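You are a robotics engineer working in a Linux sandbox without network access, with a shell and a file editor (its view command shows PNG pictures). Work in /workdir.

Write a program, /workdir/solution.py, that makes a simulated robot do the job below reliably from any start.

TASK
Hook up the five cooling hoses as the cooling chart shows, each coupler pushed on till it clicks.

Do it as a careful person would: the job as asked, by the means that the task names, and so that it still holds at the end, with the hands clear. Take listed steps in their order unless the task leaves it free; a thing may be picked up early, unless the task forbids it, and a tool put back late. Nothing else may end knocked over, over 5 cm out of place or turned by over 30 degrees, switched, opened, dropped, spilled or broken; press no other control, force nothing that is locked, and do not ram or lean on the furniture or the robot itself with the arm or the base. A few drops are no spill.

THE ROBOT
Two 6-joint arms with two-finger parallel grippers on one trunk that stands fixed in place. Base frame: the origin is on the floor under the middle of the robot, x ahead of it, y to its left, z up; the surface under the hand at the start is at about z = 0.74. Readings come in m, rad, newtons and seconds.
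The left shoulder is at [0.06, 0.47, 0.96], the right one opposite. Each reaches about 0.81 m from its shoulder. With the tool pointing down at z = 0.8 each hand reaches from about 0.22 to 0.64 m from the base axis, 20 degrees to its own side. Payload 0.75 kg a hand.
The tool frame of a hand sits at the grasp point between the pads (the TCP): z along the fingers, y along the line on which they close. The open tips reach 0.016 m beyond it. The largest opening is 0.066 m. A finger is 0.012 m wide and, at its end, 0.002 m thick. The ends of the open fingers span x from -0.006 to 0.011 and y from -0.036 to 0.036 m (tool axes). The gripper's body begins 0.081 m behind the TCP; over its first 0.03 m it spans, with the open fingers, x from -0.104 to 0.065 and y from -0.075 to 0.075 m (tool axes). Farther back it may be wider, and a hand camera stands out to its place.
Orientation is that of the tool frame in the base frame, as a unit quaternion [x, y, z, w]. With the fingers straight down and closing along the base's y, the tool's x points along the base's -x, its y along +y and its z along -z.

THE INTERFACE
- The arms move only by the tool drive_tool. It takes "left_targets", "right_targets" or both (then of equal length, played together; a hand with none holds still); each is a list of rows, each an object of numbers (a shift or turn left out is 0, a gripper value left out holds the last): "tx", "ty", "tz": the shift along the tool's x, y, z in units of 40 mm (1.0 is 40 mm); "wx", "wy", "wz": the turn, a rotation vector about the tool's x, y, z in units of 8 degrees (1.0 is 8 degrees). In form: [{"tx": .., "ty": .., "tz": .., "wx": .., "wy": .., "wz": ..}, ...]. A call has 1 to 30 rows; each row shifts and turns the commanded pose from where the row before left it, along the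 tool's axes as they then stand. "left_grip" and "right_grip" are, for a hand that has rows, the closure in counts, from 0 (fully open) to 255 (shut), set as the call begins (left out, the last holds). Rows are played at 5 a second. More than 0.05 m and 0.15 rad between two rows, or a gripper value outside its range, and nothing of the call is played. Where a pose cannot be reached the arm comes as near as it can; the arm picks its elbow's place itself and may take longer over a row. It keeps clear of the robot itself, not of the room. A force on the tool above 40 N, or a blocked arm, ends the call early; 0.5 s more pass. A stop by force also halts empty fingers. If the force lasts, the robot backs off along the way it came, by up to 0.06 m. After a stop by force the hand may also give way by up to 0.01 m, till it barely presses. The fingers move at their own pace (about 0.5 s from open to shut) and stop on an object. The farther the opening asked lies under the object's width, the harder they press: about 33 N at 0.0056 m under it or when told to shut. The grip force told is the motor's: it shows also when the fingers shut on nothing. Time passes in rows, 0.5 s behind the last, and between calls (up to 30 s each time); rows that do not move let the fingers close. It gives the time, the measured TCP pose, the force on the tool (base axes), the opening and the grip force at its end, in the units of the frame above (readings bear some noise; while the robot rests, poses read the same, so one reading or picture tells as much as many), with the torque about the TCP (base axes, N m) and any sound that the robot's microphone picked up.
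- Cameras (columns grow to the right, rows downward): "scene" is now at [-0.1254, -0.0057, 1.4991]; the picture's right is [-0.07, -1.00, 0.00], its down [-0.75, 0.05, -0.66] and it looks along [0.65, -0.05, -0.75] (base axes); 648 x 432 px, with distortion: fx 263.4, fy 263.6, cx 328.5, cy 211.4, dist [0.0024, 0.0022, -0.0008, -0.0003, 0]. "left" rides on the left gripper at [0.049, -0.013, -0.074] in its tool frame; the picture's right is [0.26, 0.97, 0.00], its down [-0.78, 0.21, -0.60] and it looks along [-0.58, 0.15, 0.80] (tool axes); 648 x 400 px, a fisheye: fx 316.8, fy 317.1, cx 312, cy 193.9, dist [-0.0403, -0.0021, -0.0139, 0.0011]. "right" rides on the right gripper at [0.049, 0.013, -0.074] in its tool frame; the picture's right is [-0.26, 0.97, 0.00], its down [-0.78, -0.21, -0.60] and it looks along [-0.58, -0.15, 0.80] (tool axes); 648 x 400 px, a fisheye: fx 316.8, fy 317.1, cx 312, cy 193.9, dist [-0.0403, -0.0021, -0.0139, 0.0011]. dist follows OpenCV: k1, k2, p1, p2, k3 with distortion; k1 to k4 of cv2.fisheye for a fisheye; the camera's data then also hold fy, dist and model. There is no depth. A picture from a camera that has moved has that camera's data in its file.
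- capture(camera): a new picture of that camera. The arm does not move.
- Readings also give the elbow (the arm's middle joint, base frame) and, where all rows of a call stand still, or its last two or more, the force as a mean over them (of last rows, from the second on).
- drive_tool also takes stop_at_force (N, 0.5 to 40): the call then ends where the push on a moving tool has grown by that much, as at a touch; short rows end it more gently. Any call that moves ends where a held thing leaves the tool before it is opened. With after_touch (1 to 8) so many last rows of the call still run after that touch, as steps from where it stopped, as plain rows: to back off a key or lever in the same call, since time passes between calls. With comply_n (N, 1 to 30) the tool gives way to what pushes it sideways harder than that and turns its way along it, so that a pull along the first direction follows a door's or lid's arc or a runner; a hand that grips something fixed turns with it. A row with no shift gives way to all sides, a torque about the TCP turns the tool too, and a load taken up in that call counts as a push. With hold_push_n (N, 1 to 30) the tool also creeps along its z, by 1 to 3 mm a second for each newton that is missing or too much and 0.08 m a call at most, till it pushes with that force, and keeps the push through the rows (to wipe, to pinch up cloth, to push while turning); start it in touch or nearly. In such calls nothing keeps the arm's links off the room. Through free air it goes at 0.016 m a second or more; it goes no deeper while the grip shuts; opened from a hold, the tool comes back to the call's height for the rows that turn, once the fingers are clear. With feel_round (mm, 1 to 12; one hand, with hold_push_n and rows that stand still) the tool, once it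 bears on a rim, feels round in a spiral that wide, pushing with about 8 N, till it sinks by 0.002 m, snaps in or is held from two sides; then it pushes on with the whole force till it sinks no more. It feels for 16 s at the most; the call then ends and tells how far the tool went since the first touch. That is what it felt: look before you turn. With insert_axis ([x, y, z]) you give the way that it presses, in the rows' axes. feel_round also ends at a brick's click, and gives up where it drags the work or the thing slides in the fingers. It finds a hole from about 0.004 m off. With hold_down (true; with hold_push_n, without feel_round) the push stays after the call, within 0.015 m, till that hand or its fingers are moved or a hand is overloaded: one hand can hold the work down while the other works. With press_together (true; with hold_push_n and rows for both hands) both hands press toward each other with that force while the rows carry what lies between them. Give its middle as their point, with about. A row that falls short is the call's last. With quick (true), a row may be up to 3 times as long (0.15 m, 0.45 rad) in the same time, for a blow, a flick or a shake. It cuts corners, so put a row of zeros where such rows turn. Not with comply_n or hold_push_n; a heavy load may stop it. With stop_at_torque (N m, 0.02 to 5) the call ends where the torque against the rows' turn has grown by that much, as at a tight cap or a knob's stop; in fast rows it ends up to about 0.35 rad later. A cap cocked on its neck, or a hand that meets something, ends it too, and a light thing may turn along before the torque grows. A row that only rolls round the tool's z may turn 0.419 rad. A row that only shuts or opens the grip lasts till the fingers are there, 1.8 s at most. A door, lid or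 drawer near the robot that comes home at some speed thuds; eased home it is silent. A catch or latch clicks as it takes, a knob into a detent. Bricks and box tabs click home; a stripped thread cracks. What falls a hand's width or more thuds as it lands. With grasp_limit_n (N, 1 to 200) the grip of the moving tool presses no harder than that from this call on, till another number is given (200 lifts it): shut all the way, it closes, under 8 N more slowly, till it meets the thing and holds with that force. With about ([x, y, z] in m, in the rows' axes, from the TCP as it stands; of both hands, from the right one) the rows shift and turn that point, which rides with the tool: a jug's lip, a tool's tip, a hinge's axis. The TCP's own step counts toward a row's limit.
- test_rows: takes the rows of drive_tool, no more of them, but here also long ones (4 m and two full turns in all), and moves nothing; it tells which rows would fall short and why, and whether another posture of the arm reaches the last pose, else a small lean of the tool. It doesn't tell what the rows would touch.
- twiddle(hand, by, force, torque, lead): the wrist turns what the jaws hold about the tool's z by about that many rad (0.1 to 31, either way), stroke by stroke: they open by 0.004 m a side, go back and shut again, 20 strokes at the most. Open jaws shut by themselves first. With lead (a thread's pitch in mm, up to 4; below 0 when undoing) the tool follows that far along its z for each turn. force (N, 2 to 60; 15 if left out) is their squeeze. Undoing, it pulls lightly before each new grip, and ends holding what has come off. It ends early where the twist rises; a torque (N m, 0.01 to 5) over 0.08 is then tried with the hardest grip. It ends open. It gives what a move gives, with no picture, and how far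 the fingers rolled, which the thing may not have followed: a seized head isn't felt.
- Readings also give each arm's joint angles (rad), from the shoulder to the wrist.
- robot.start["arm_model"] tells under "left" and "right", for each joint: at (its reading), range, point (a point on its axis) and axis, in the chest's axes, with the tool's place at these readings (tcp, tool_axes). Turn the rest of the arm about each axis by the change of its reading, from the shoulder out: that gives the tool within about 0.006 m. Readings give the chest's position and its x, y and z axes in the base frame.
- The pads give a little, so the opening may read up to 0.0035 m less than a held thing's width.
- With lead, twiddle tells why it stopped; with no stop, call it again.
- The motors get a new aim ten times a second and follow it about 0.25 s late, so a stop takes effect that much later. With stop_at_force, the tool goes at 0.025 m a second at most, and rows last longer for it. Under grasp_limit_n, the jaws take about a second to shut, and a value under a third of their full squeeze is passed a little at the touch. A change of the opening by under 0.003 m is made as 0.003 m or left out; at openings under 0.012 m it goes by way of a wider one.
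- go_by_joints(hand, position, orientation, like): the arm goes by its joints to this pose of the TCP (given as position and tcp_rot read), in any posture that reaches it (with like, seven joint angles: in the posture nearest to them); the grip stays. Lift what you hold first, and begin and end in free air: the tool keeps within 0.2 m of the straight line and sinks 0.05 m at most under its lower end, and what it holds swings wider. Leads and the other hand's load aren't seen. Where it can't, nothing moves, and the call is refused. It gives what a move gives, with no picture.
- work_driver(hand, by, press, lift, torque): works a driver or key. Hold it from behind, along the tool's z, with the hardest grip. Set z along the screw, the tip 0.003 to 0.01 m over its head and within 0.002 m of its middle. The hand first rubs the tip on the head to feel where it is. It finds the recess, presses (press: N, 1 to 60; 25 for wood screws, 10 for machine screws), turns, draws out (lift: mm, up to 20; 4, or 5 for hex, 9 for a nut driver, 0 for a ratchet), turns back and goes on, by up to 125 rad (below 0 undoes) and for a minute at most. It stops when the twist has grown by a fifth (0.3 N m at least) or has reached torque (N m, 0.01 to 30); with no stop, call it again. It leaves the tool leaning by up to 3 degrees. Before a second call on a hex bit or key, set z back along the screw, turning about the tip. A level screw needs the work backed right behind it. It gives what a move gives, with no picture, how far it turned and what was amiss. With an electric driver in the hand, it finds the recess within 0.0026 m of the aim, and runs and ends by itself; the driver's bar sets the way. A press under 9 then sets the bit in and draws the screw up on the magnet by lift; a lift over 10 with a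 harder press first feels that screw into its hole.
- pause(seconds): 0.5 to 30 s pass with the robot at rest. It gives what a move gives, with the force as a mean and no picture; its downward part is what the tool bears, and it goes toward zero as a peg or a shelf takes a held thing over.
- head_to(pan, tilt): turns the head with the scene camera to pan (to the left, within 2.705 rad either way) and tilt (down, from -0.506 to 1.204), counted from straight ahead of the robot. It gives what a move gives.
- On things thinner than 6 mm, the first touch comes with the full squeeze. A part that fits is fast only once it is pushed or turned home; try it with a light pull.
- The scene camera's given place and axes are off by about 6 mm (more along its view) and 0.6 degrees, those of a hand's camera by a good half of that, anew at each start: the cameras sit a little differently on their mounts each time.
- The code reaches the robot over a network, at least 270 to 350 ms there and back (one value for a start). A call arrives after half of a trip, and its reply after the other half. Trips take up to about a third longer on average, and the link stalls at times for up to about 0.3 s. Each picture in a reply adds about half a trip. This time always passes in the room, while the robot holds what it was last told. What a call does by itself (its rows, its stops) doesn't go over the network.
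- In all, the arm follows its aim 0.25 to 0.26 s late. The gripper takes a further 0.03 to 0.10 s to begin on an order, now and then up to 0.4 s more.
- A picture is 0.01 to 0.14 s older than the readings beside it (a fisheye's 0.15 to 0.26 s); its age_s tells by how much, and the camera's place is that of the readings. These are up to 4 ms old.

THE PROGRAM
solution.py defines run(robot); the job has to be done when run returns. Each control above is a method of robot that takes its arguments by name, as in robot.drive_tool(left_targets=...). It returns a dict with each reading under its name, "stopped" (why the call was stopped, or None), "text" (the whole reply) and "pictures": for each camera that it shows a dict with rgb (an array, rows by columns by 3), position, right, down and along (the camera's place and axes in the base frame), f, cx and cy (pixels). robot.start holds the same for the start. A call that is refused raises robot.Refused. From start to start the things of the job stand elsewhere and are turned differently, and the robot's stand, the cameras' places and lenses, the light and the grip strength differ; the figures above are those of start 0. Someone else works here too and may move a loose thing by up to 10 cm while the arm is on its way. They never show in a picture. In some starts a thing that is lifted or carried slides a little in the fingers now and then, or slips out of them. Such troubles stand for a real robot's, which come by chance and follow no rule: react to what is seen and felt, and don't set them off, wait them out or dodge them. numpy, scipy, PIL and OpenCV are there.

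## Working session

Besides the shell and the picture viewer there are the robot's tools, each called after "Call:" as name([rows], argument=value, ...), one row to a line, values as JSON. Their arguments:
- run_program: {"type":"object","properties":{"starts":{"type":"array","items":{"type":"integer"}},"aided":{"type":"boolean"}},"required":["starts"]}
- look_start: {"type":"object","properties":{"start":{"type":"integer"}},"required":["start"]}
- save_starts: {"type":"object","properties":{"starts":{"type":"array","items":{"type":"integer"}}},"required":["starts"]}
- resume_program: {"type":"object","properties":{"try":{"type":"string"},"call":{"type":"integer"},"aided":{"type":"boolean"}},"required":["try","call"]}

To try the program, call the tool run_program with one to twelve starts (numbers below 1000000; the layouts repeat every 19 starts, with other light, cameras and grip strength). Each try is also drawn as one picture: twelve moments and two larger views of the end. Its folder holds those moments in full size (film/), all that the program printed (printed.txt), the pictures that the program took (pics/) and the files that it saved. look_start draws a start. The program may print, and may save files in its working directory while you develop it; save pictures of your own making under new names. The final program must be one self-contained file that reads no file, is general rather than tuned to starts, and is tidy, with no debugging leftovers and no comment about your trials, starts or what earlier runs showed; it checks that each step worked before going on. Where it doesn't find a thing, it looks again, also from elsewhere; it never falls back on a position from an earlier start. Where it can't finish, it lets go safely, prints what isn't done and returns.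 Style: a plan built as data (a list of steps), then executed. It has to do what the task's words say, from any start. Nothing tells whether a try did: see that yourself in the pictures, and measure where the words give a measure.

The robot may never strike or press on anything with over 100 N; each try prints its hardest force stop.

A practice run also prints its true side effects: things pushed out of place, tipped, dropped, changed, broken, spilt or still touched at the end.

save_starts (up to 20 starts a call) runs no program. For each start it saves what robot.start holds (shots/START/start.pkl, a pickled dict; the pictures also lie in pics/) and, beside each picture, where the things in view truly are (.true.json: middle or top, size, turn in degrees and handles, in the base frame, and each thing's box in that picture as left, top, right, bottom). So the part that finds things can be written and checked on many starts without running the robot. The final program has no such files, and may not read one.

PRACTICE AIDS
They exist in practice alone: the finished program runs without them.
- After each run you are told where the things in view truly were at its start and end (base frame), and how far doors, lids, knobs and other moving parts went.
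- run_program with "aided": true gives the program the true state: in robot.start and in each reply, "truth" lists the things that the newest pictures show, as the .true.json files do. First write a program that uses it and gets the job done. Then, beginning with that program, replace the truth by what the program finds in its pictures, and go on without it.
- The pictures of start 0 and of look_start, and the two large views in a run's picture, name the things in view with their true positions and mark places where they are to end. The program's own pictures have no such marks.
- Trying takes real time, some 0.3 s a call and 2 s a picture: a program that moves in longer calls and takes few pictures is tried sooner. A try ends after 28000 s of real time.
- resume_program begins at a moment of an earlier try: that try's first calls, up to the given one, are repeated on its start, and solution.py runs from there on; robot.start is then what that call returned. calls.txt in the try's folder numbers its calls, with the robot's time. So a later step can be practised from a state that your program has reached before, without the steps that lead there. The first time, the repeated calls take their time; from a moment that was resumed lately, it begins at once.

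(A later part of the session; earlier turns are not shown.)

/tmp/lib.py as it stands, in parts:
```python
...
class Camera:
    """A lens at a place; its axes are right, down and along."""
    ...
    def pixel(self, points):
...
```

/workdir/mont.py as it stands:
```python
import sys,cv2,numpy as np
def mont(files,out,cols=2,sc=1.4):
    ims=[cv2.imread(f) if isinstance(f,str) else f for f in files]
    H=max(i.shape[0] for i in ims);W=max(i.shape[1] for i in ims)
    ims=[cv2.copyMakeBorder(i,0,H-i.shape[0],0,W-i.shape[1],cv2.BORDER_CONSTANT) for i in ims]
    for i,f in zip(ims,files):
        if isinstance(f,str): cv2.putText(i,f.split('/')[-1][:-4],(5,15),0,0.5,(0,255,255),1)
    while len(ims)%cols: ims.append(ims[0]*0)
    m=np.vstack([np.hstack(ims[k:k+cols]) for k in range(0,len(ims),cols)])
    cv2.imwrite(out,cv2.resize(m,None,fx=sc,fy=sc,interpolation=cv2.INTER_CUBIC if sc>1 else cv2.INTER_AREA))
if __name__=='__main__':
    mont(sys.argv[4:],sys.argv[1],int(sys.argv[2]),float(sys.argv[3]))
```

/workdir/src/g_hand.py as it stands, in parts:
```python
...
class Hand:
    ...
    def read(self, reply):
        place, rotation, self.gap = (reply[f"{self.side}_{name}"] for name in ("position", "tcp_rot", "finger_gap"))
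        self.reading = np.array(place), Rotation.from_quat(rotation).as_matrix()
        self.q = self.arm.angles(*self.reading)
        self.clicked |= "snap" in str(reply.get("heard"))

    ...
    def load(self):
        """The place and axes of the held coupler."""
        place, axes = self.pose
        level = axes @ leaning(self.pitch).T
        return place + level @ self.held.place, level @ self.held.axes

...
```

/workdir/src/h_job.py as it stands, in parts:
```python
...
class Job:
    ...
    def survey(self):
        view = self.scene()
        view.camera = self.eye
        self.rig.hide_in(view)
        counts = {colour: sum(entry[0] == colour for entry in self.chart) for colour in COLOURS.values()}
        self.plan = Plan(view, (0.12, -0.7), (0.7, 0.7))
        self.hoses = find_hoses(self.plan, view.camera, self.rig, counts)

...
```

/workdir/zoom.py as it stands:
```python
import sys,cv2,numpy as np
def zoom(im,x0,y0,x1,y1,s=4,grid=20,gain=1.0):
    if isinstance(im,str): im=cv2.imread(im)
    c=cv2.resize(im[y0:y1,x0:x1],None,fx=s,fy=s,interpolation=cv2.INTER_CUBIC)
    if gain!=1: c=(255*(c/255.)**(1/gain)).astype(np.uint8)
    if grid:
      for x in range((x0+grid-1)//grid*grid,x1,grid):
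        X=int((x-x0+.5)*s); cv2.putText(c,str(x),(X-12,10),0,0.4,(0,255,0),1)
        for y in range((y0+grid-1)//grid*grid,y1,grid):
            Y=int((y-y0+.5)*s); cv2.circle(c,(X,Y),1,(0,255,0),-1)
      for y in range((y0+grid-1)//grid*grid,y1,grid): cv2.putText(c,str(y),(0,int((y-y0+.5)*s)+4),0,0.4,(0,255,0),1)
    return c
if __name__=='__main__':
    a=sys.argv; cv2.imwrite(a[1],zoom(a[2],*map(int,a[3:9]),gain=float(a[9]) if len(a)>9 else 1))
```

```bash
cd /workdir; sed -n 12,110p runs/015_start1/dbg.txt | cut -c1-230
```

```text
[21 36s p6] survey [('b', [(432, 16, -29), (416, -26, -7)], 0.0), ('b', [(390, 392, 14), (420, 290, 14)], 0.0), ('r', [(418, -236, 14), (390, -132, 14)], 0.0), ('r', [(394, 206, 14), (402, 112, 22)], 0.0), ('k', [(454, -430, -7), 
[21 36s p6] PICK right r[418.0, -236.0, 749.5] yaw15.0 rise0.0 roll0.0 s0.87 pitch 10.0
[22 41s p6]     move [-0.5, -1.3, 0.4] [-0.3, -0.1, -0.1] 0.035
[23 41s p7]   fit r[410.1, -239.0, 744.6] yaw15.2 rise-0.5 roll57.5 s0.92
[23 41s p7]   fit r[410.5, -239.0, 744.2] yaw15.2 rise-0.1 roll-0.6 s0.93
[24 44s p7]     move [-1.0, -1.4, 0.6] [-0.4, 0.0, 0.3] 0.028
[25 44s p8]   fit r[410.1, -238.0, 745.2] yaw15.4 rise-0.6 roll-0.4 s0.87
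[26 46s p8]     move [-2.0, -0.2, -1.2] [-0.1, 0.2, 0.1] 0.028
[27 47s p8]     settle [-0.7, 0.5, -0.9] [0.1, 0.1, 0.1] [[0.0, -0.3, 0.0, -0.8, 0.0, 0.0], [-2.0, 0.0, -4.8, 0.0, 2.0, 0.4]]
[28 48s p8]     move [1.9, -0.9, 1.8] [0.3, -0.5, 0.0] 0.028
[30 50s p8]     settle [2.3, -1.1, 1.1] [-0.1, -0.2, -0.3] [[4.1, 3.4, 0.0, -0.7, -4.2, -0.4], [0.9, 0.0, -3.2, 3.6, 9.9, 3.3]]
[31 52s p8]     grip 255 0.0206
[32 54s p8]     move [-0.9, 1.2, -1.5] [0.2, -0.1, -0.2] 0.0206
[32 54s p8] picked gap 0.0206
[32 54s p8] PLUG C [0. 0.]
[33 56s p8]     move [-0.4, 0.1, -3.1] [-0.0, 0.1, 0.3] 0.0206
[34 56s p9]   fit r[-3.2, -0.3, -8.8] yaw0.0 rise1.4 roll-4.9 s0.75
[34 56s p9]   rig [2.8, 1.5, 4.9] [-0.4, -0.7, -0.3] 0.7
[35 59s p9]     move [-2.8, -1.3, -2.7] [-0.5, 0.5, -0.2] 0.0206
[36 59s p10]   fit r[-2.9, -0.2, -8.8] yaw-0.4 rise-1.2 roll-0.1 s0.80
[36 59s p10]   rig [-0.4, 0.4, -2.5] [0.7, -0.7, -0.2] 0.6
[37 62s p10]     move [0.4, -0.1, -1.6] [-0.0, -0.1, -0.3] 0.0206
[38 63s p10]     settle [0.9, 0.0, 0.2] [0.1, -0.2, -0.3] [[4.1, 3.4, 0.0, -0.7, -0.1, -8.4], [0.4, -4.0, -3.1, 8.9, 9.9, 3.3]]
[39 64s p10]     move [-0.7, 0.9, -1.9] [-0.2, 0.3, -0.2] 0.0206
[40 65s p10]     move [-1.2, -1.4, -1.7] [-0.1, 0.1, -0.1] 0.0206
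[43 68s p10]     settle [-2.0, -0.4, 0.6] [0.0, 0.3, 0.2] [[0.1, -4.8, 0.0, -5.1, -2.4, -4.2], [-1.9, -4.0, -3.7, 8.9, 9.9, -1.9]]
[44 70s p10]     move [0.6, 0.8, 2.4] [0.4, -0.1, -0.3] 0.0206
[45 71s p10]     press 0 [-40.2, 0.9, 1.1] [0.3, 0.1, -0.3] [-8.4, -4.7, 1.2] 0.0206
[46 73s p10]     press 0 [-39.2, 0.5, -0.1] [0.2, 0.1, -0.3] [-9.2, -4.8, 0.9] 0.0206
[47 74s p10]     press 2 [-38.4, 0.7, -0.1] [0.1, 0.3, -0.2] [-10.1, -4.6, 0.4] 0.0206
[48 76s p10]     press 4 [-37.7, 0.8, -0.3] [0.1, 0.2, -0.1] [-12.4, -4.8, 1.4] 0.0206
[49 77s p10]     press 6 [-36.2, 0.8, -0.3] [0.0, 0.1, -0.1] [-18.3, -6.7, 0.2] 0.0206
[50 79s p10]     press 9 [-34.2, 0.9, -0.3] [0.0, -0.0, -0.1] [-17.8, -5.3, -0.8] 0.0206
[51 80s p10]     press 12 [-32.9, 0.8, -0.4] [-0.2, 0.1, 0.2] [-24.9, -7.0, -0.1] 0.0206
[52 82s p10]     press 14 [-32.4, 0.9, -0.4] [-0.2, 0.1, 0.2] [-28.6, -8.0, 1.0] 0.0206
[53 83s p10]     press 16 [-32.0, 1.2, -0.4] [-0.3, 0.2, 0.2] [-27.5, -6.9, -0.6] 0.0206
[54 85s p10]     press 18 [-31.5, 1.1, -0.1] [-0.5, 0.1, 0.3] [-32.6, -8.7, -1.0] 0.0206
[55 86s p10] HEARD snap
[55 86s p10]     press 20 [-28.2, 0.9, 0.4] [-0.3, -0.3, 0.6] [-28.3, -4.3, -2.0] 0.0206
[56 88s p10]     press 10 [-28.2, 0.7, 0.5] [-0.1, -0.0, 0.0] [-23.5, -8.3, 0.8] 0.0206
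[57 89s p10]     press 0 [-28.1, 0.5, 0.5] [-0.1, 0.2, -0.2] [-9.1, -4.8, 4.9] 0.0206
[57 89s p10] pushed True
[58 91s p10]     grip 148 0.0276
[59 94s p10]     move [0.5, 1.1, 2.4] [0.2, -0.8, 0.0] 0.0276
[61 96s p11] survey [('b', [(432, 16, -29), (416, -26, -7)], 0.0), ('b', [(390, 392, 14), (420, 288, 14)], 0.0), ('r', ['C', (392, -128, 22)], 0.0), ('r', [(394, 206, 14), (402, 114, 22)], 0.0), ('k', [(460, -320, 0), (454, -430, 
[61 96s p11] PICK right r[392.0, -128.0, 749.5] yaw22.5 rise0.0 roll0.0 s0.86 pitch 20.0
[62 102s p11]     move [-0.6, -1.0, 1.3] [-0.0, 0.0, 0.1] 0.0346
[63 102s p12]   fit r[392.5, -129.2, 747.8] yaw21.2 rise1.1 roll1.1 s0.91
[63 102s p12]   fit r[392.0, -129.3, 748.3] yaw21.1 rise0.8 roll-1.4 s0.94
[64 104s p12]     move [1.1, -0.2, 0.8] [-0.1, 0.1, -0.0] 0.0276
[65 104s p13]   fit r[390.8, -129.1, 747.9] yaw21.1 rise1.0 roll-0.8 s0.91
[66 106s p13]     move [1.2, 0.2, 0.9] [-0.4, 0.2, -0.1] 0.0276
[68 108s p13]     settle [0.6, 0.3, 0.6] [0.3, -0.3, 0.5] [[0.0, -4.8, 5.4, -2.6, -1.2, 3.5], [1.7, -1.4, 6.2, -4.1, -6.2, -0.9]]
[69 109s p13]     move [-1.9, -1.3, 1.1] [-0.2, 0.1, 0.0] 0.0275
[71 112s p13]     settle [-1.9, -0.7, 1.0] [-0.4, 0.2, 0.1] [[1.7, 6.1, 0.0, 3.6, -5.4, 2.0], [-4.3, 1.6, -4.2, -0.0, -6.2, -3.4]]
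[72 113s p13]     grip 255 0.0206
[73 116s p13]     move [-1.4, -0.5, 0.1] [0.3, 0.2, 0.3] 0.0206
[73 116s p13] picked gap 0.0206
[73 116s p13] PLUG 6 [0. 0.]
[74 117s p13]     move [3.1, -1.4, -2.1] [0.2, -0.1, 0.2] 0.0206
[75 117s p14]   fit r[0.9, -0.4, -10.3] yaw0.0 rise2.8 roll-5.0 s0.65
[75 117s p14]   rig [-2.8, -0.6, -1.2] [-0.2, 1.1, 0.4] 0.8
[76 120s p14]     move [1.6, 1.0, -2.9] [0.1, 0.1, -0.0] 0.0206
[77 120s p15]   fit r[0.6, -0.3, -10.1] yaw-0.0 rise2.5 roll0.2 s0.81
[77 120s p15]   rig [1.0, -0.3, -0.1] [0.1, -0.4, -0.1] 0.77
[78 123s p15]     move [2.8, 0.5, 0.4] [0.6, 0.1, -0.1] 0.0206
[80 125s p15]     settle [0.4, 0.2, -3.5] [-0.3, 0.1, 0.4] [[2.8, 6.1, -4.1, -4.4, -2.0, -0.8], [2.4, 1.2, 1.8, -0.5, -6.2, 4.6]]
[81 127s p15]     move [-2.8, -0.3, -3.9] [-0.8, 0.5, 0.0] 0.0206
[82 128s p15]     move [-1.2, -0.9, -2.4] [0.0, 0.3, 0.1] 0.0206
[85 131s p15]     settle [0.0, -3.9, -2.0] [-0.3, 0.3, -0.0] [[-0.2, 1.3, -12.1, -8.1, 1.8, 2.3], [-1.1, 1.2, 3.3, 2.3, -1.3, 7.1]]
[86 133s p15]     move [-0.6, -3.6, -1.9] [-0.4, 0.4, 0.1] 0.0206
[87 134s p15]     press 0 [-42.8, -3.1, -3.0] [-0.4, 0.4, 0.1] [-8.0, -6.6, 1.8] 0.0206
[88 136s p15]     press 0 [-42.3, -3.3, -3.8] [-0.5, 0.4, 0.0] [-7.5, -7.2, 2.7] 0.0206
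[89 137s p15]     press 2 [-42.4, -3.2, -3.7] [-0.8, 0.5, -0.1] [-11.1, -8.4, 1.7] 0.0206
[90 139s p15]     press 4 [-42.3, -2.9, -3.8] [-0.6, 0.5, -0.4] [-9.0, -2.5, 2.9] 0.0206
[91 140s p15]     press 6 [-42.3, -3.0, -3.9] [-0.8, 0.5, 0.0] [-15.4, -8.2, 2.8] 0.0206
[92 142s p15]     press 3 [-42.3, -2.8, -3.9] [-0.6, 0.5, -0.5] [-3.4, 2.1, 2.2] 0.0206
[93 143s p15]     press 0 [-42.3, -2.4, -4.3] [-0.6, 0.4, -0.5] [-2.4, -1.0, 0.7] 0.0206
[94 144s p15]     move [3.7, 1.6, 2.3] [0.2, -0.4, -0.3] 0.0206
[94 144s p15] pushed False
[95 146s p15]     move [4.1, 2.0, 4.1] [0.4, -0.6, -0.3] 0.0206
[96 146s p16]   fit r[1.9, -0.4, -10.7] yaw-0.2 rise1.9 roll-0.4 s0.77
[96 146s p16]   rig [-0.2, -0.2, 0.2] [0.0, -0.1, 0.2] 0.8
[97 148s p16]     move [-0.2, -1.7, 0.5] [-0.1, 0.0, -0.1] 0.0206
[99 150s p16]     settle [0.2, -1.3, -0.3] [-0.3, 0.1, -0.1] [[1.5, 1.9, -12.1, -0.0, 0.5, 2.3], [0.2, 4.6, -2.5, 2.3, 6.7, 3.1]]
[100 152s p16]     move [-0.5, -1.7, -0.1] [-0.3, 0.0, -0.1] 0.0206
[101 153s p16]     move [-1.0, 0.0, -1.0] [0.1, 0.1, -0.3] 0.0206
[104 156s p16]     settle [-1.7, 1.2, 0.9] [0.1, 0.1, -0.4] [[4.1, 1.2, -8.6, 2.4, -5.4, 2.5], [3.4, 3.6, -5.8, -0.8, 6.7, 1.9]]
[105 158s p16]     move [-1.3, 1.6, 0.4] [0.2, 0.1, -0.3] 0.0206
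[106 159s p16]     press 0 [-43.3, 2.4, -0.3] [0.2, 0.1, -0.3] [-8.1, -8.6, 1.9] 0.0206
[107 161s p16]     press 0 [-43.0, 2.1, -0.3] [0.1, 0.2, -0.3] [-7.8, -7.1, 0.2] 0.0206
[108 162s p16]     press 2 [-40.2, 0.6, 0.7] [0.1, 0.2, -0.2] [-6.2, -4.5, 1.3] 0.0206
[109 164s p16]     press 4 [-37.9, -0.4, -1.0] [-0.3, 0.1, -0.2] [-10.1, -8.1, 0.0] 0.0206
[110 165s p16]     press 6 [-36.2, -0.3, -1.0] [-0.3, 0.1, 0.2] [-12.3, -6.7, 0.4] 0.0206
[111 166s p16]     press 9 [-33.5, -0.3, -1.2] [-0.3, 0.0, 0.2] [-17.7, -9.2, 0.1] 0.0206
[112 168s p16]     press 12 [-32.8, -0.1, -1.2] [-0.3, 0.1, 0.3] [-20.7, -6.1, 0.4] 0.0206
[113 169s p16]     press 14 [-31.7, 0.0, -1.4] [-0.3, 0.1, 0.3] [-25.8, -11.6, 1.9] 0.0206
[114 171s p16]     press 16 [-31.3, 0.1, -1.5] [-0.3, 0.1, 0.4] [-29.7, -12.2, 2.5] 0.0206
[115 172s p16]     press 18 [-31.3, 0.1, -1.6] [-0.3, 0.1, 0.4] [-28.8, -9.7, -0.7] 0.0206
```

View /workdir/runs/015_start4/film.png

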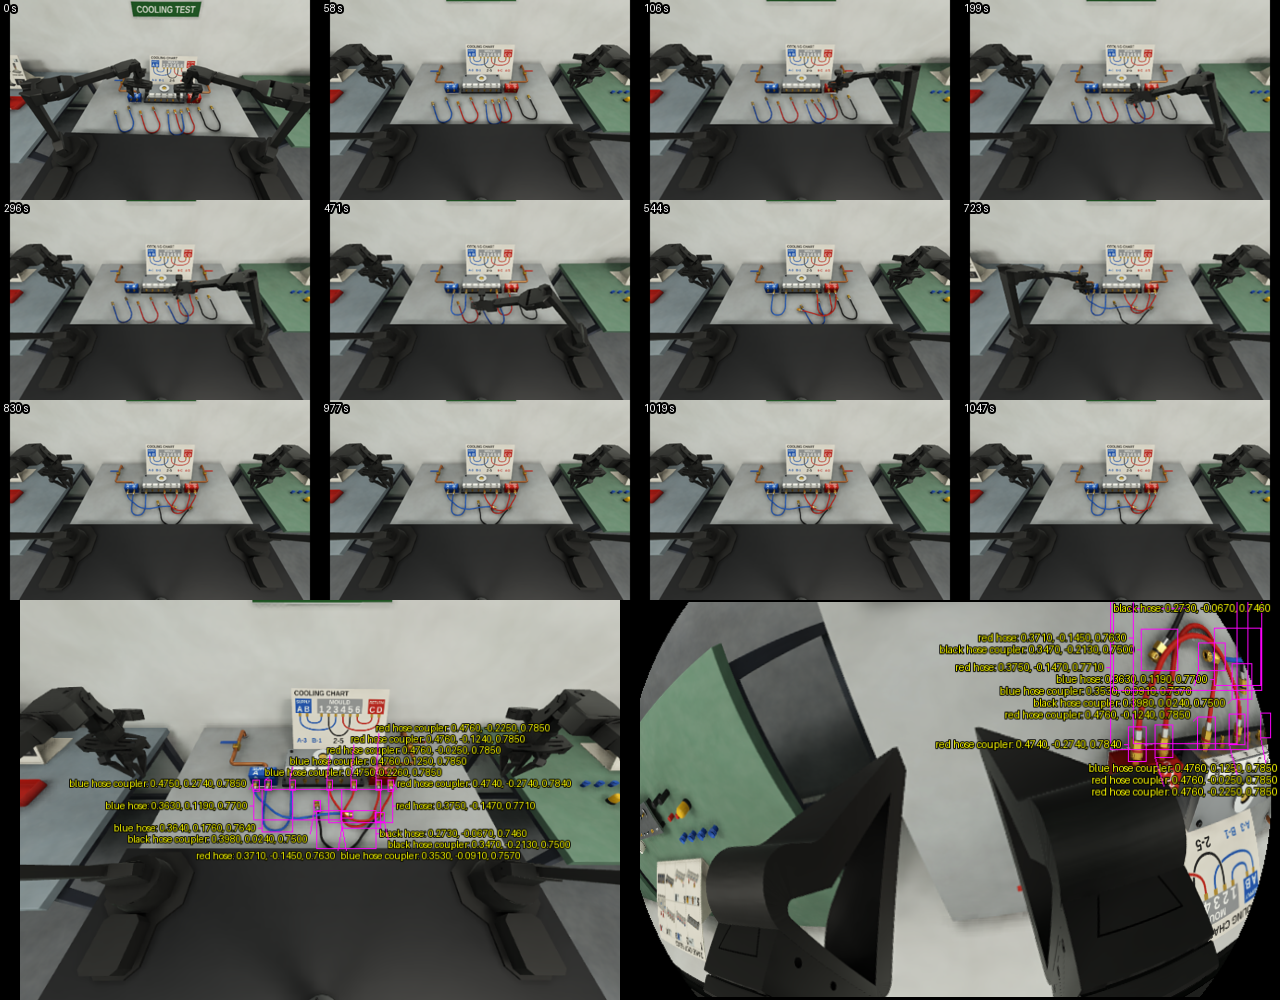

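```bash
cd /workdir; cat > plans.py <<'E'
import sys,glob,cv2,pickle,numpy as np
from mont import mont
def keep(run):
    out=[]
    with open(run+'/keep.pkl','rb') as f:
        while True:
            try: out.append(pickle.load(f))
            except EOFError: return out
if __name__=='__main__':
    exec(open('dev.py').read())
    run=sys.argv[1];K=[k for k in keep(run) if k['name']=='scene'];ims=[]
    sel=eval('K['+sys.argv[2]+']') if len(sys.argv)>2 else K
    sc=float(sys.argv[3]) if len(sys.argv)>3 else 1.0
    for k in sel:
        pic=dict(k['pic']);im=cv2.imdecode(pic['rgb'],1)[...,::-1].copy();c=Camera(pic,*k['eye']);P=k['rig'][0]
        g=np.stack(np.meshgrid(np.arange(P[0]+.03,P[0]-.37,-.002/sc),np.arange(P[1]+.45,P[1]-.45,-.002/sc),[.75],indexing='ij'),-1)[:,:,0]
        t=cv2.remap(im,*np.moveaxis(c.pixel(g).astype(np.float32),2,0),cv2.INTER_CUBIC);cv2.putText(t,str(k['n']),(3,14),0,.5,(0,0,255),1);ims.append(t)
    mont(ims,'v/a.png',max(1,int(4/sc)),1)
E
python3 plans.py runs/015_start4 :20; head -c 600 runs/015_start1/calls.txt; grep -v "move\|settle\|press\|grip\|fit\| rig \|survey\|picked\|HEARD" runs/015_start4/dbg.txt | cut -c1-130 | head -75
```

```text
1 1.3 s head_to
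2 3.3 s go_by_joints
3 5.5 s go_by_joints
4 5.9 s capture
5 9.1 s go_by_joints
6 10.6 s drive_tool
7 10.9 s capture
8 12.7 s drive_tool
9 16.4 s drive_tool
10 16.8 s capture
11 19.3 s drive_tool
12 21.6 s go_by_joints
13 23.4 s go_by_joints
14 24.9 s drive_tool
15 25.2 s capture
16 27.2 s drive_tool
17 30.7 s drive_tool
18 31.1 s capture
19 33.6 s drive_tool
20 35.8 s go_by_joints
21 36.2 s capture
22 41.4 s drive_tool
23 41.7 s capture
24 43.6 s drive_tool
25 43.9 s capture
26 45.6 s drive_tool
27 46.8 s drive_tool
28 48.0 s drive_tool
29 49.1 s drive_tool
30 50.2 s drive_tool[7 11s p2] mount [1.4, 1.9, 3.0] 0.89
[15 25s p4] mount [6.0, 3.2, -4.5] 0.88
[21 36s p6] PICK right r[440.0, -188.0, 749.5] yaw7.5 rise0.0 roll0.0 s0.75 pitch 20.0
[30 50s p8] STOPPED stopped in row 1 (right hand): the force on the tool passed its limit at 40 N (the readings are from after the
[30 50s p8] TROUBLE in pick the fingers didn't close on the coupler
[35 58s p9] PICK right r[442.0, -188.0, 749.5] yaw7.5 rise0.0 roll0.0 s0.72 pitch 20.0
[46 75s p11] STOPPED stopped in row 1 (right hand): the force on the tool passed its limit at 40 N (the readings are from after th
[47 77s p11] PLUG D [0. 0.]
[66 103s p13] STOPPED stopped in row 3 (right hand): the held thing left the tool; the commanded pose is now the measured one
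[69 109s p13] pushed False
[79 117s p18] TROUBLE in plug the coupler doesn't go onto port D
[79 117s p18] LAY r[415.9, -266.8, 749.5] yaw0.0 rise0.0 roll0.0 s1.00
[86 130s p19] PICK right r[468.0, -242.0, 749.5] yaw7.5 rise0.0 roll0.0 s0.64 pitch 20.0
[98 149s p21] PLUG C [0. 0.]
[122 183s p23] pushed True
[126 188s p24] PICK right r[420.0, -84.0, 749.5] yaw15.0 rise0.0 roll0.0 s0.67 pitch 30.0
[136 206s p26] PLUG 6 [0. 0.]
[164 245s p28] pushed False
[174 253s p33] TROUBLE in plug the coupler doesn't go onto port 6
[174 253s p33] LAY r[410.0, -116.4, 749.5] yaw0.0 rise0.0 roll0.0 s1.00
[181 266s p34] PICK right r[408.0, -114.0, 749.5] yaw7.5 rise0.0 roll0.0 s0.65 pitch 30.0
[191 284s p36] PLUG 6 [0. 0.]
[213 315s p38] pushed True
[217 321s p39] PICK left b[442.0, 298.0, 749.5] yaw30.0 rise0.0 roll0.0 s0.54 pitch 30.0
[229 341s p41] PLUG 1 [ 0. -0.]
[255 378s p43] pushed True
[259 384s p44] PICK left b[394.0, 390.0, 749.5] yaw52.5 rise0.0 roll0.0 s0.59 pitch 20.0
[271 404s p46] PLUG B [ 0. -0.]
[297 441s p49] pushed True
[301 446s p50] PICK right b[398.0, -34.0, 749.5] yaw22.5 rise0.0 roll0.0 s0.55 pitch 30.0
[311 465s p52] LAY b[363.4, 7.2, 749.5] yaw0.0 rise0.0 roll0.0 s1.00
[318 477s p53] PICK right r[440.0, 92.0, 749.5] yaw22.5 rise0.0 roll0.0 s0.68 pitch 40.0
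[330 498s p55] PLUG D [0.12 0.  ]
[356 538s p57] pushed True
[360 544s p58] PICK right r[342.0, 20.0, 749.5] yaw67.5 rise0.0 roll0.0 s0.75 pitch 20.0
[369 560s p60] PLUG 4 [0.11 0.17]
[392 596s p62] pushed True
[396 602s p63] PICK right k[448.0, -282.0, 749.5] yaw7.5 rise0.0 roll0.0 s0.66 pitch 40.0
[408 623s p65] PLUG 2 [1.05 0.35]
[431 660s p67] STOPPED stopped in row 3 (right hand): the arm was blocked; the commanded pose is now the measured one
[434 665s p67] pushed False
[444 674s p72] TROUBLE in plug the coupler doesn't go onto port 2
[444 674s p72] LAY k[411.4, 86.7, 749.5] yaw0.0 rise0.0 roll0.0 s1.00
[450 685s p73] PICK left b[366.0, 6.0, 749.5] yaw30.0 rise0.0 roll0.0 s0.54 pitch 10.0
[461 704s p75] PLUG A [ 0. -0.]
[493 750s p79] pushed False
[515 780s p80] pushed True
[519 785s p81] PICK left b[402.0, 62.0, 749.5] yaw22.5 rise0.0 roll0.0 s0.69 pitch 30.0
[530 804s p83] PLUG 3 [ 0.09 -0.17]
[544 817s p90] TROUBLE in plug the coupler doesn't go onto port 3
[544 817s p90] LAY b[408.3, 35.0, 749.5] yaw0.0 rise0.0 roll0.0 s1.00
[551 829s p91] PICK left b[402.0, 36.0, 749.5] yaw15.0 rise0.0 roll0.0 s0.69 pitch 30.0
[559 844s p94] PICK left b[402.0, 36.0, 749.5] yaw15.0 rise0.0 roll0.0 s0.69 pitch 30.0
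[567 860s p97] PICK left b[402.0, 36.0, 749.5] yaw15.0 rise0.0 roll0.0 s0.69 pitch 30.0
[577 878s p99] PLUG 3 [ 0.07 -0.  ]
[591 890s p106] TROUBLE in plug the coupler doesn't go onto port 3
[591 890s p106] LAY b[408.1, 32.9, 749.5] yaw0.0 rise0.0 roll0.0 s1.00
[598 902s p107] PICK left b[406.0, 32.0, 749.5] yaw7.5 rise0.0 roll0.0 s0.60 pitch 30.0
[606 917s p110] PICK left b[406.0, 32.0, 749.5] yaw7.5 rise0.0 roll0.0 s0.59 pitch 30.0
[618 937s p112] PLUG 3 [ 0.08 -0.  ]
[632 950s p119] TROUBLE in plug the coupler doesn't go onto port 3
[632 950s p119] LAY b[406.3, 32.0, 749.5] yaw0.0 rise0.0 roll0.0 s1.00
[639 961s p120] PICK left b[404.0, 30.0, 749.5] yaw7.5 rise0.0 roll0.0 s0.55 pitch 30.0
[647 976s p123] PICK left b[404.0, 30.0, 749.5] yaw7.5 rise0.0 roll0.0 s0.55 pitch 30.0
[649 982s p124] TROUBLE in pick the coupler isn't where it lay
[653 989s p125] PICK left b[404.0, 30.0, 749.5] yaw7.5 rise0.0 roll0.0 s0.55 pitch 30.0
[661 1004s p128] PICK left b[404.0, 30.0, 749.5] yaw7.5 rise0.0 roll0.0 s0.55 pitch 30.0
[669 1019s p131] PICK left b[404.0, 30.0, 749.5] yaw7.5 rise0.0 roll0.0 s0.54 pitch 30.0
[677 1034s p134] PICK left b[404.0, 30.0, 749.5] yaw7.5 rise0.0 roll0.0 s0.55 pitch 30.0
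[679 1040s p135] TROUBLE in pick the coupler isn't where it lay
[683 1047s p136] end, cpu 73
```

View /workdir/v/a.png

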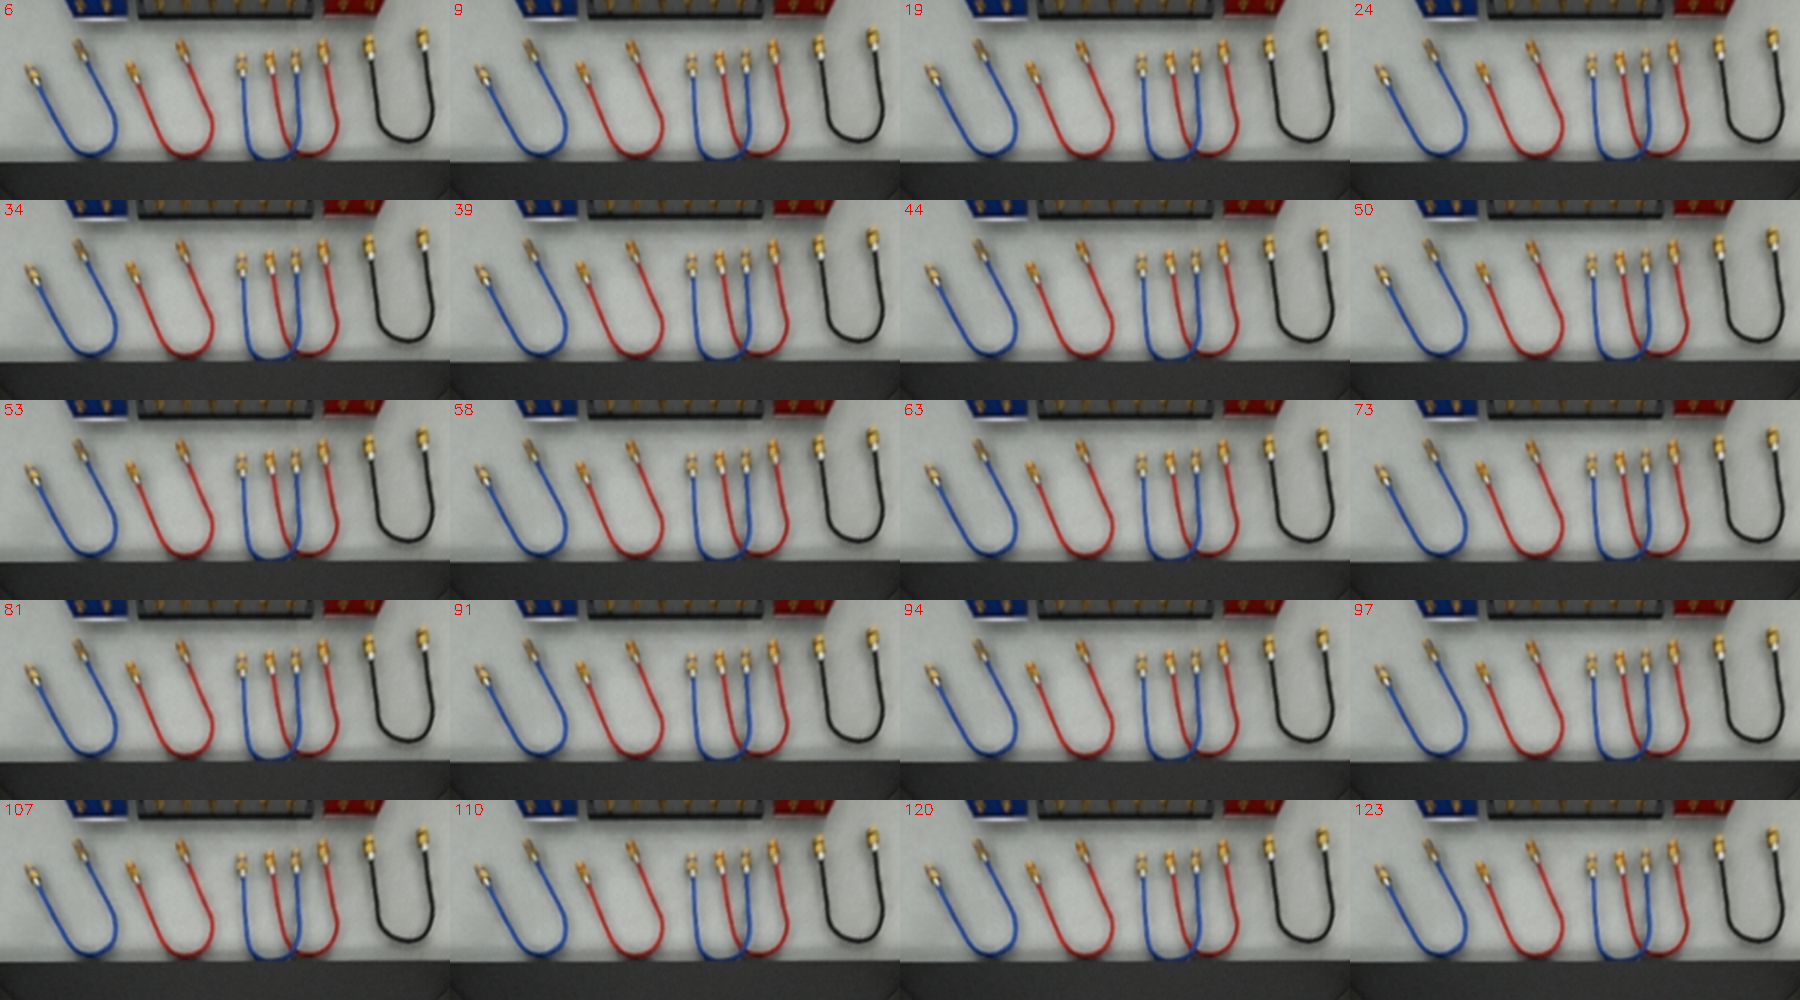

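```bash
cd /workdir; ls runs/015_start4/pics | head -12 | tr '\n' ' '; sed -i 's/view.camera = self.eye$/view.camera = view.camera.at(self.eye.place, self.eye.axes)/' src/h_job.py
sed -i "s|im=cv2.imdecode(pic\['rgb'\],1)\[...,::-1\].copy()|im=cv2.imread(sorted(glob.glob(run+'/pics/*.png'))[k['n']-1+len(glob.glob(run+'/pics/000*.png'))])|" plans.py; python3 plans.py runs/015_start4 :16
```

```text
000_left.json 000_left.png 000_right.json 000_right.png 000_scene.json 000_scene.png 005_scene.json 005_scene.png 008_left.json 008_left.png 012_left.json 012_left.png 
```

View /workdir/v/a.png

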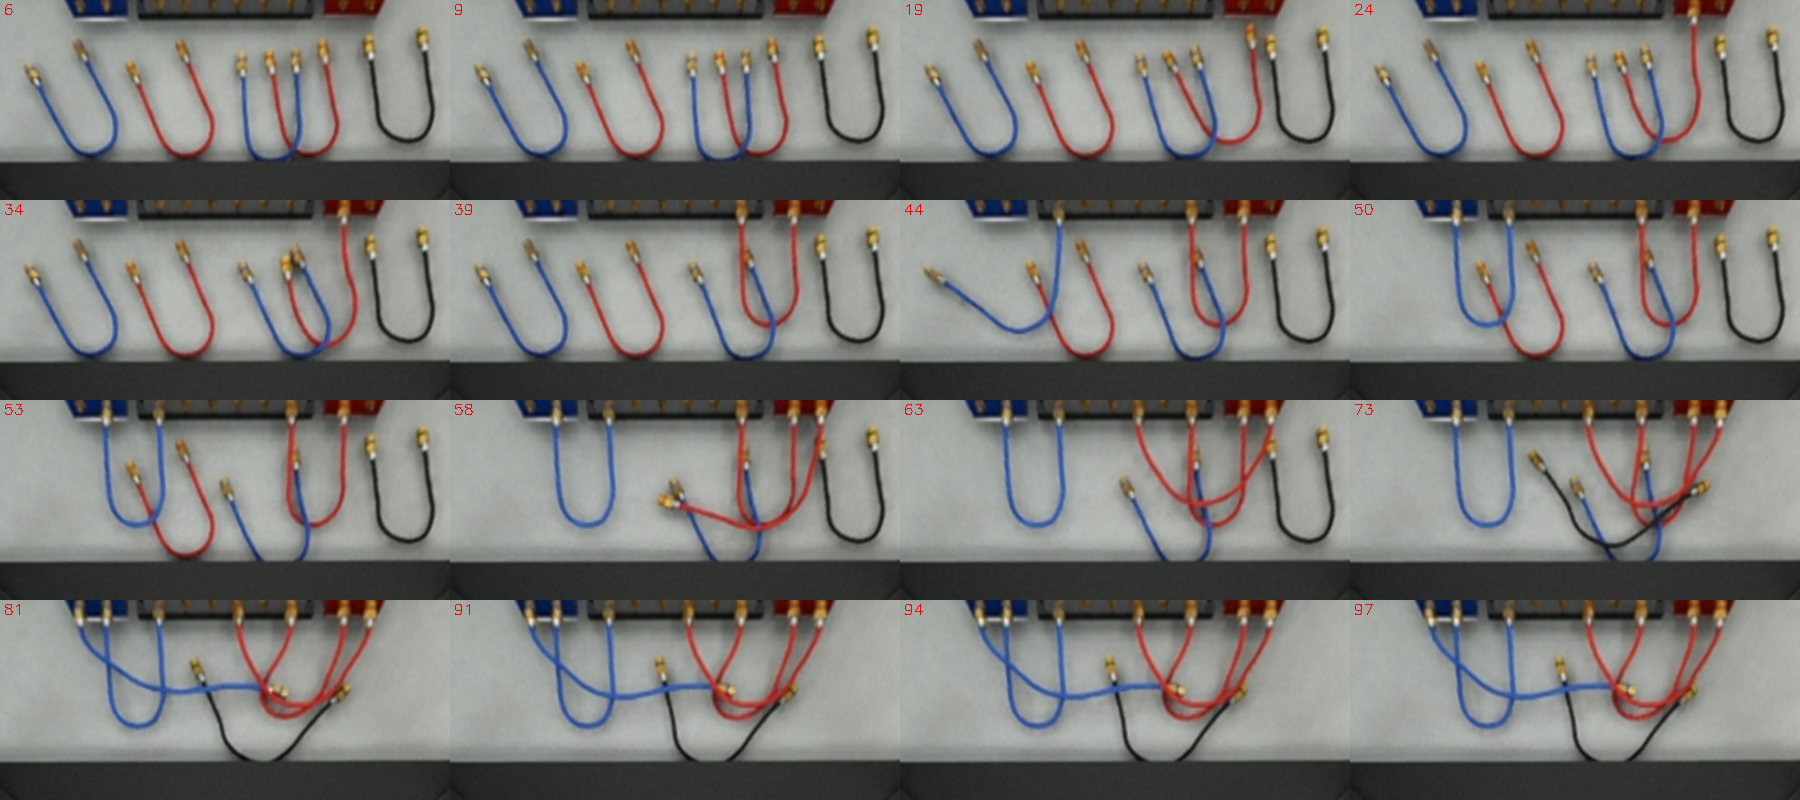

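```bash
cd /workdir; python3 plans.py runs/015_start1 :4; cp v/a.png v/b.png; python3 plans.py runs/015_start5 :16; python3 - <<'E'
import cv2,numpy as np
a=cv2.imread('v/b.png');b=cv2.imread('v/a.png');cv2.imwrite('v/a.png',np.vstack([a,b]))
E
sed -n 13,28p runs/015_start4/dbg.txt | cut -c1-200; grep -n "p1[1-8]\]" runs/015_start4/dbg.txt | cut -c1-170 | sed -n 1,50p
```

```text
[21 36s p6] PICK right r[440.0, -188.0, 749.5] yaw7.5 rise0.0 roll0.0 s0.75 pitch 20.0
[22 42s p6]     move [-0.4, -0.2, -0.1] [-0.4, 0.0, 0.2] 0.035
[23 42s p7]   fit r[438.0, -187.4, 746.9] yaw11.0 rise0.6 roll-4.6 s0.92
[23 42s p7]   fit r[438.0, -187.5, 747.0] yaw10.9 rise0.6 roll-5.5 s0.92
[24 44s p7]     move [-0.0, -0.4, -0.0] [-0.3, -0.1, 0.4] 0.0281
[25 44s p8]   fit r[437.9, -187.7, 747.2] yaw11.0 rise0.1 roll-3.6 s0.84
[26 46s p8]     move [-0.3, 0.4, -0.6] [-0.1, -0.0, 0.4] 0.0281
[26 46s p8]     settle [-0.3, 0.4, -0.6] [-0.1, -0.0, 0.4] [[0.0, 0.0, 0.0, 0.0, 0.0, 0.0], [0.0, 0.0, 0.0, 0.0, 0.0, 0.0]]
[27 47s p8]     move [-1.5, -0.0, 2.2] [0.0, -0.0, -0.3] 0.0283
[29 49s p8]     settle [-1.2, 0.4, 2.0] [-0.1, 0.1, -0.3] [[0.0, 13.3, 0.0, -3.1, 0.0, -4.2], [-7.2, 0.0, -8.2, 3.8, -8.8, -4.4]]
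[30 50s p8] STOPPED stopped in row 1 (right hand): the force on the tool passed its limit at 40 N (the readings are from after the stop); the commanded pose is now the measured one
[30 50s p8]     grip 255 0.024
[30 50s p8] TROUBLE in pick the fingers didn't close on the coupler
[31 52s p8]     grip 148 0.0274
[32 54s p8]     move [4.3, 3.1, 11.5] [0.7, -1.1, -0.1] 0.0271
[35 58s p9] survey [('b', [(422, -134, 0), (414, -24, 7)], 0.0), ('b', [(394, 394, 29), (442, 298, 29)], 0.0), ('r', [(398, 192, 22), (440, 92, 22)], 0.0), ('r', [(442, -188, 7), (418, -80, 14)], 0.0)
34:[39 66s p11]   fit r[440.7, -186.0, 746.9] yaw11.0 rise0.3 roll-2.9 s0.79
35:[40 68s p11]     move [0.7, -0.5, -2.6] [-0.1, -0.3, 0.6] 0.0271
36:[42 70s p11]     settle [-0.5, 0.0, 0.6] [0.2, 0.1, -0.3] [[1.1, 0.6, 0.0, -5.0, -2.5, -2.1], [-2.4, 0.7, 1.5, 9.9, 3.6, 1.9]]
37:[43 72s p11]     move [-3.3, -0.9, 2.5] [-0.1, 0.1, -0.1] 0.0274
38:[45 74s p11]     settle [-1.8, 0.4, 2.2] [-0.3, 0.2, 0.1] [[1.6, 16.3, -2.1, -6.6, -2.5, -8.6], [-10.8, 3.4, -10.3, 5.7, -7.6, 2.9]]
39:[46 75s p11] STOPPED stopped in row 1 (right hand): the force on the tool passed its limit at 40 N (the readings are from after the stop); the commanded pose is now th
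40:[46 75s p11]     grip 255 0.0204
41:[47 77s p11]     move [0.9, 0.8, 7.4] [0.4, -0.9, -0.1] 0.0216
42:[47 77s p11] picked gap 0.0216
43:[47 77s p11] PLUG D [0. 0.]
44:[48 79s p11]     move [3.3, -0.3, 7.5] [1.0, -1.1, -0.1] 0.0216
45:[49 79s p12]   fit r[1.1, -0.2, -10.4] yaw-0.7 rise1.9 roll-4.3 s0.69
46:[49 79s p12]   rig [3.4, -2.1, 0.7] [-0.2, -0.5, -0.3] 0.76
47:[50 82s p12]     move [4.0, -0.1, 2.3] [0.6, -0.9, -0.5] 0.0216
48:[51 82s p13]   fit r[0.8, -0.3, -10.3] yaw-0.6 rise1.8 roll-4.8 s0.70
49:[51 82s p13]   rig [0.2, 0.2, -0.3] [-0.2, -0.2, -0.1] 0.71
50:[52 84s p13]     move [5.6, 0.3, 8.5] [0.5, -1.3, -0.6] 0.0216
51:[54 87s p13]     settle [-0.9, -1.6, -1.5] [0.0, 0.2, -0.2] [[-3.8, 18.0, -1.2, -1.9, -3.5, -8.6], [-7.9, 11.4, -4.5, 5.7, -3.4, -1.1]]
52:[55 88s p13]     move [0.5, -1.3, 0.0] [0.4, 0.1, -0.2] 0.0216
53:[56 90s p13]     move [-0.1, 0.4, -0.7] [0.2, 0.1, -0.4] 0.0216
54:[59 93s p13]     settle [0.9, 0.2, -0.8] [-0.0, -0.1, 0.2] [[-1.9, 20.0, -9.4, -9.9, -7.8, -8.6], [-1.7, 18.2, -5.0, 1.6, 4.6, 2.2]]
55:[60 94s p13]     move [0.8, 1.6, -0.2] [-0.2, -0.4, 0.5] 0.0216
56:[61 96s p13]     press 0 [-39.8, 0.5, -1.1] [-0.1, -0.1, 0.0] [-8.0, -3.5, 1.6] 0.0216
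57:[62 97s p13]     press 0 [-38.7, 0.6, -2.1] [-0.4, -0.0, 0.2] [-10.6, -3.7, 2.1] 0.0216
58:[63 98s p13]     press 2 [-38.0, 0.5, -2.3] [-0.4, 0.2, 0.3] [-10.0, -2.9, 1.4] 0.0216
59:[64 100s p13]     press 4 [-35.2, 0.4, -0.9] [-0.3, -0.1, 0.3] [-9.7, -2.7, 1.6] 0.0216
60:[65 102s p13]     press 6 [-29.4, 0.1, 1.2] [-0.0, -0.7, 0.3] [-10.1, -1.8, 2.2] 0.0216
61:[66 103s p13] STOPPED stopped in row 3 (right hand): the held thing left the tool; the commanded pose is now the measured one
62:[66 103s p13]     press 9 [-15.7, -4.6, 7.5] [0.4, -2.2, -0.2] [2.2, 0.6, 0.6] 0.0206
63:[67 105s p13]     press 0 [-12.1, 0.2, 0.4] [0.1, -0.6, 0.2] [-7.6, -3.7, 3.2] 0.0206
64:[68 106s p13]     press 0 [-8.5, 1.6, 0.8] [0.2, -0.7, 0.1] [-9.5, -3.6, 3.2] 0.0206
65:[69 109s p13]     move [6.0, 0.9, 3.1] [0.1, -0.6, 0.3] 0.0206
66:[69 109s p13] pushed False
67:[70 110s p13]     move [5.2, 0.4, 1.2] [-0.1, -0.2, 0.4] 0.0206
68:[71 110s p14]   fit r[0.6, -0.3, -10.3] yaw-0.6 rise1.7 roll-6.6 s0.00
69:[72 112s p14]     move [3.7, -0.1, 1.1] [-0.1, -0.1, -0.1] 0.0206
70:[73 112s p15]   fit r[0.8, -0.3, -10.3] yaw-0.6 rise1.8 roll-4.8 s0.00
71:[74 114s p15]     move [4.7, 0.3, 2.0] [-0.0, -0.4, 0.3] 0.0206
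72:[75 114s p16]   fit r[3.1, -0.4, -7.9] yaw-0.6 rise4.8 roll20.5 s0.02
73:[76 116s p16]     move [4.8, 0.4, 2.2] [-0.0, -0.5, 0.3] 0.0206
74:[77 116s p17]   fit r[3.0, -0.3, -8.1] yaw-0.6 rise4.6 roll23.6 s0.02
75:[78 117s p17]     move [4.7, 0.5, 2.3] [-0.0, -0.5, 0.3] 0.0206
76:[79 117s p18]   fit r[3.1, -0.3, -8.1] yaw-0.6 rise4.7 roll-5.9 s0.02
77:[79 117s p18] TROUBLE in plug the coupler doesn't go onto port D
78:[79 117s p18] LAY r[415.9, -266.8, 749.5] yaw0.0 rise0.0 roll0.0 s1.00
79:[80 120s p18]     move [7.2, 3.1, 3.7] [0.3, -1.0, 0.9] 0.0206
80:[81 122s p18]     move [5.7, 2.8, 3.6] [0.1, -0.8, 0.4] 0.0204
81:[82 124s p18]     grip 148 0.0276
82:[83 126s p18]     move [5.5, 1.0, 2.6] [0.5, -0.8, -0.0] 0.0276
```

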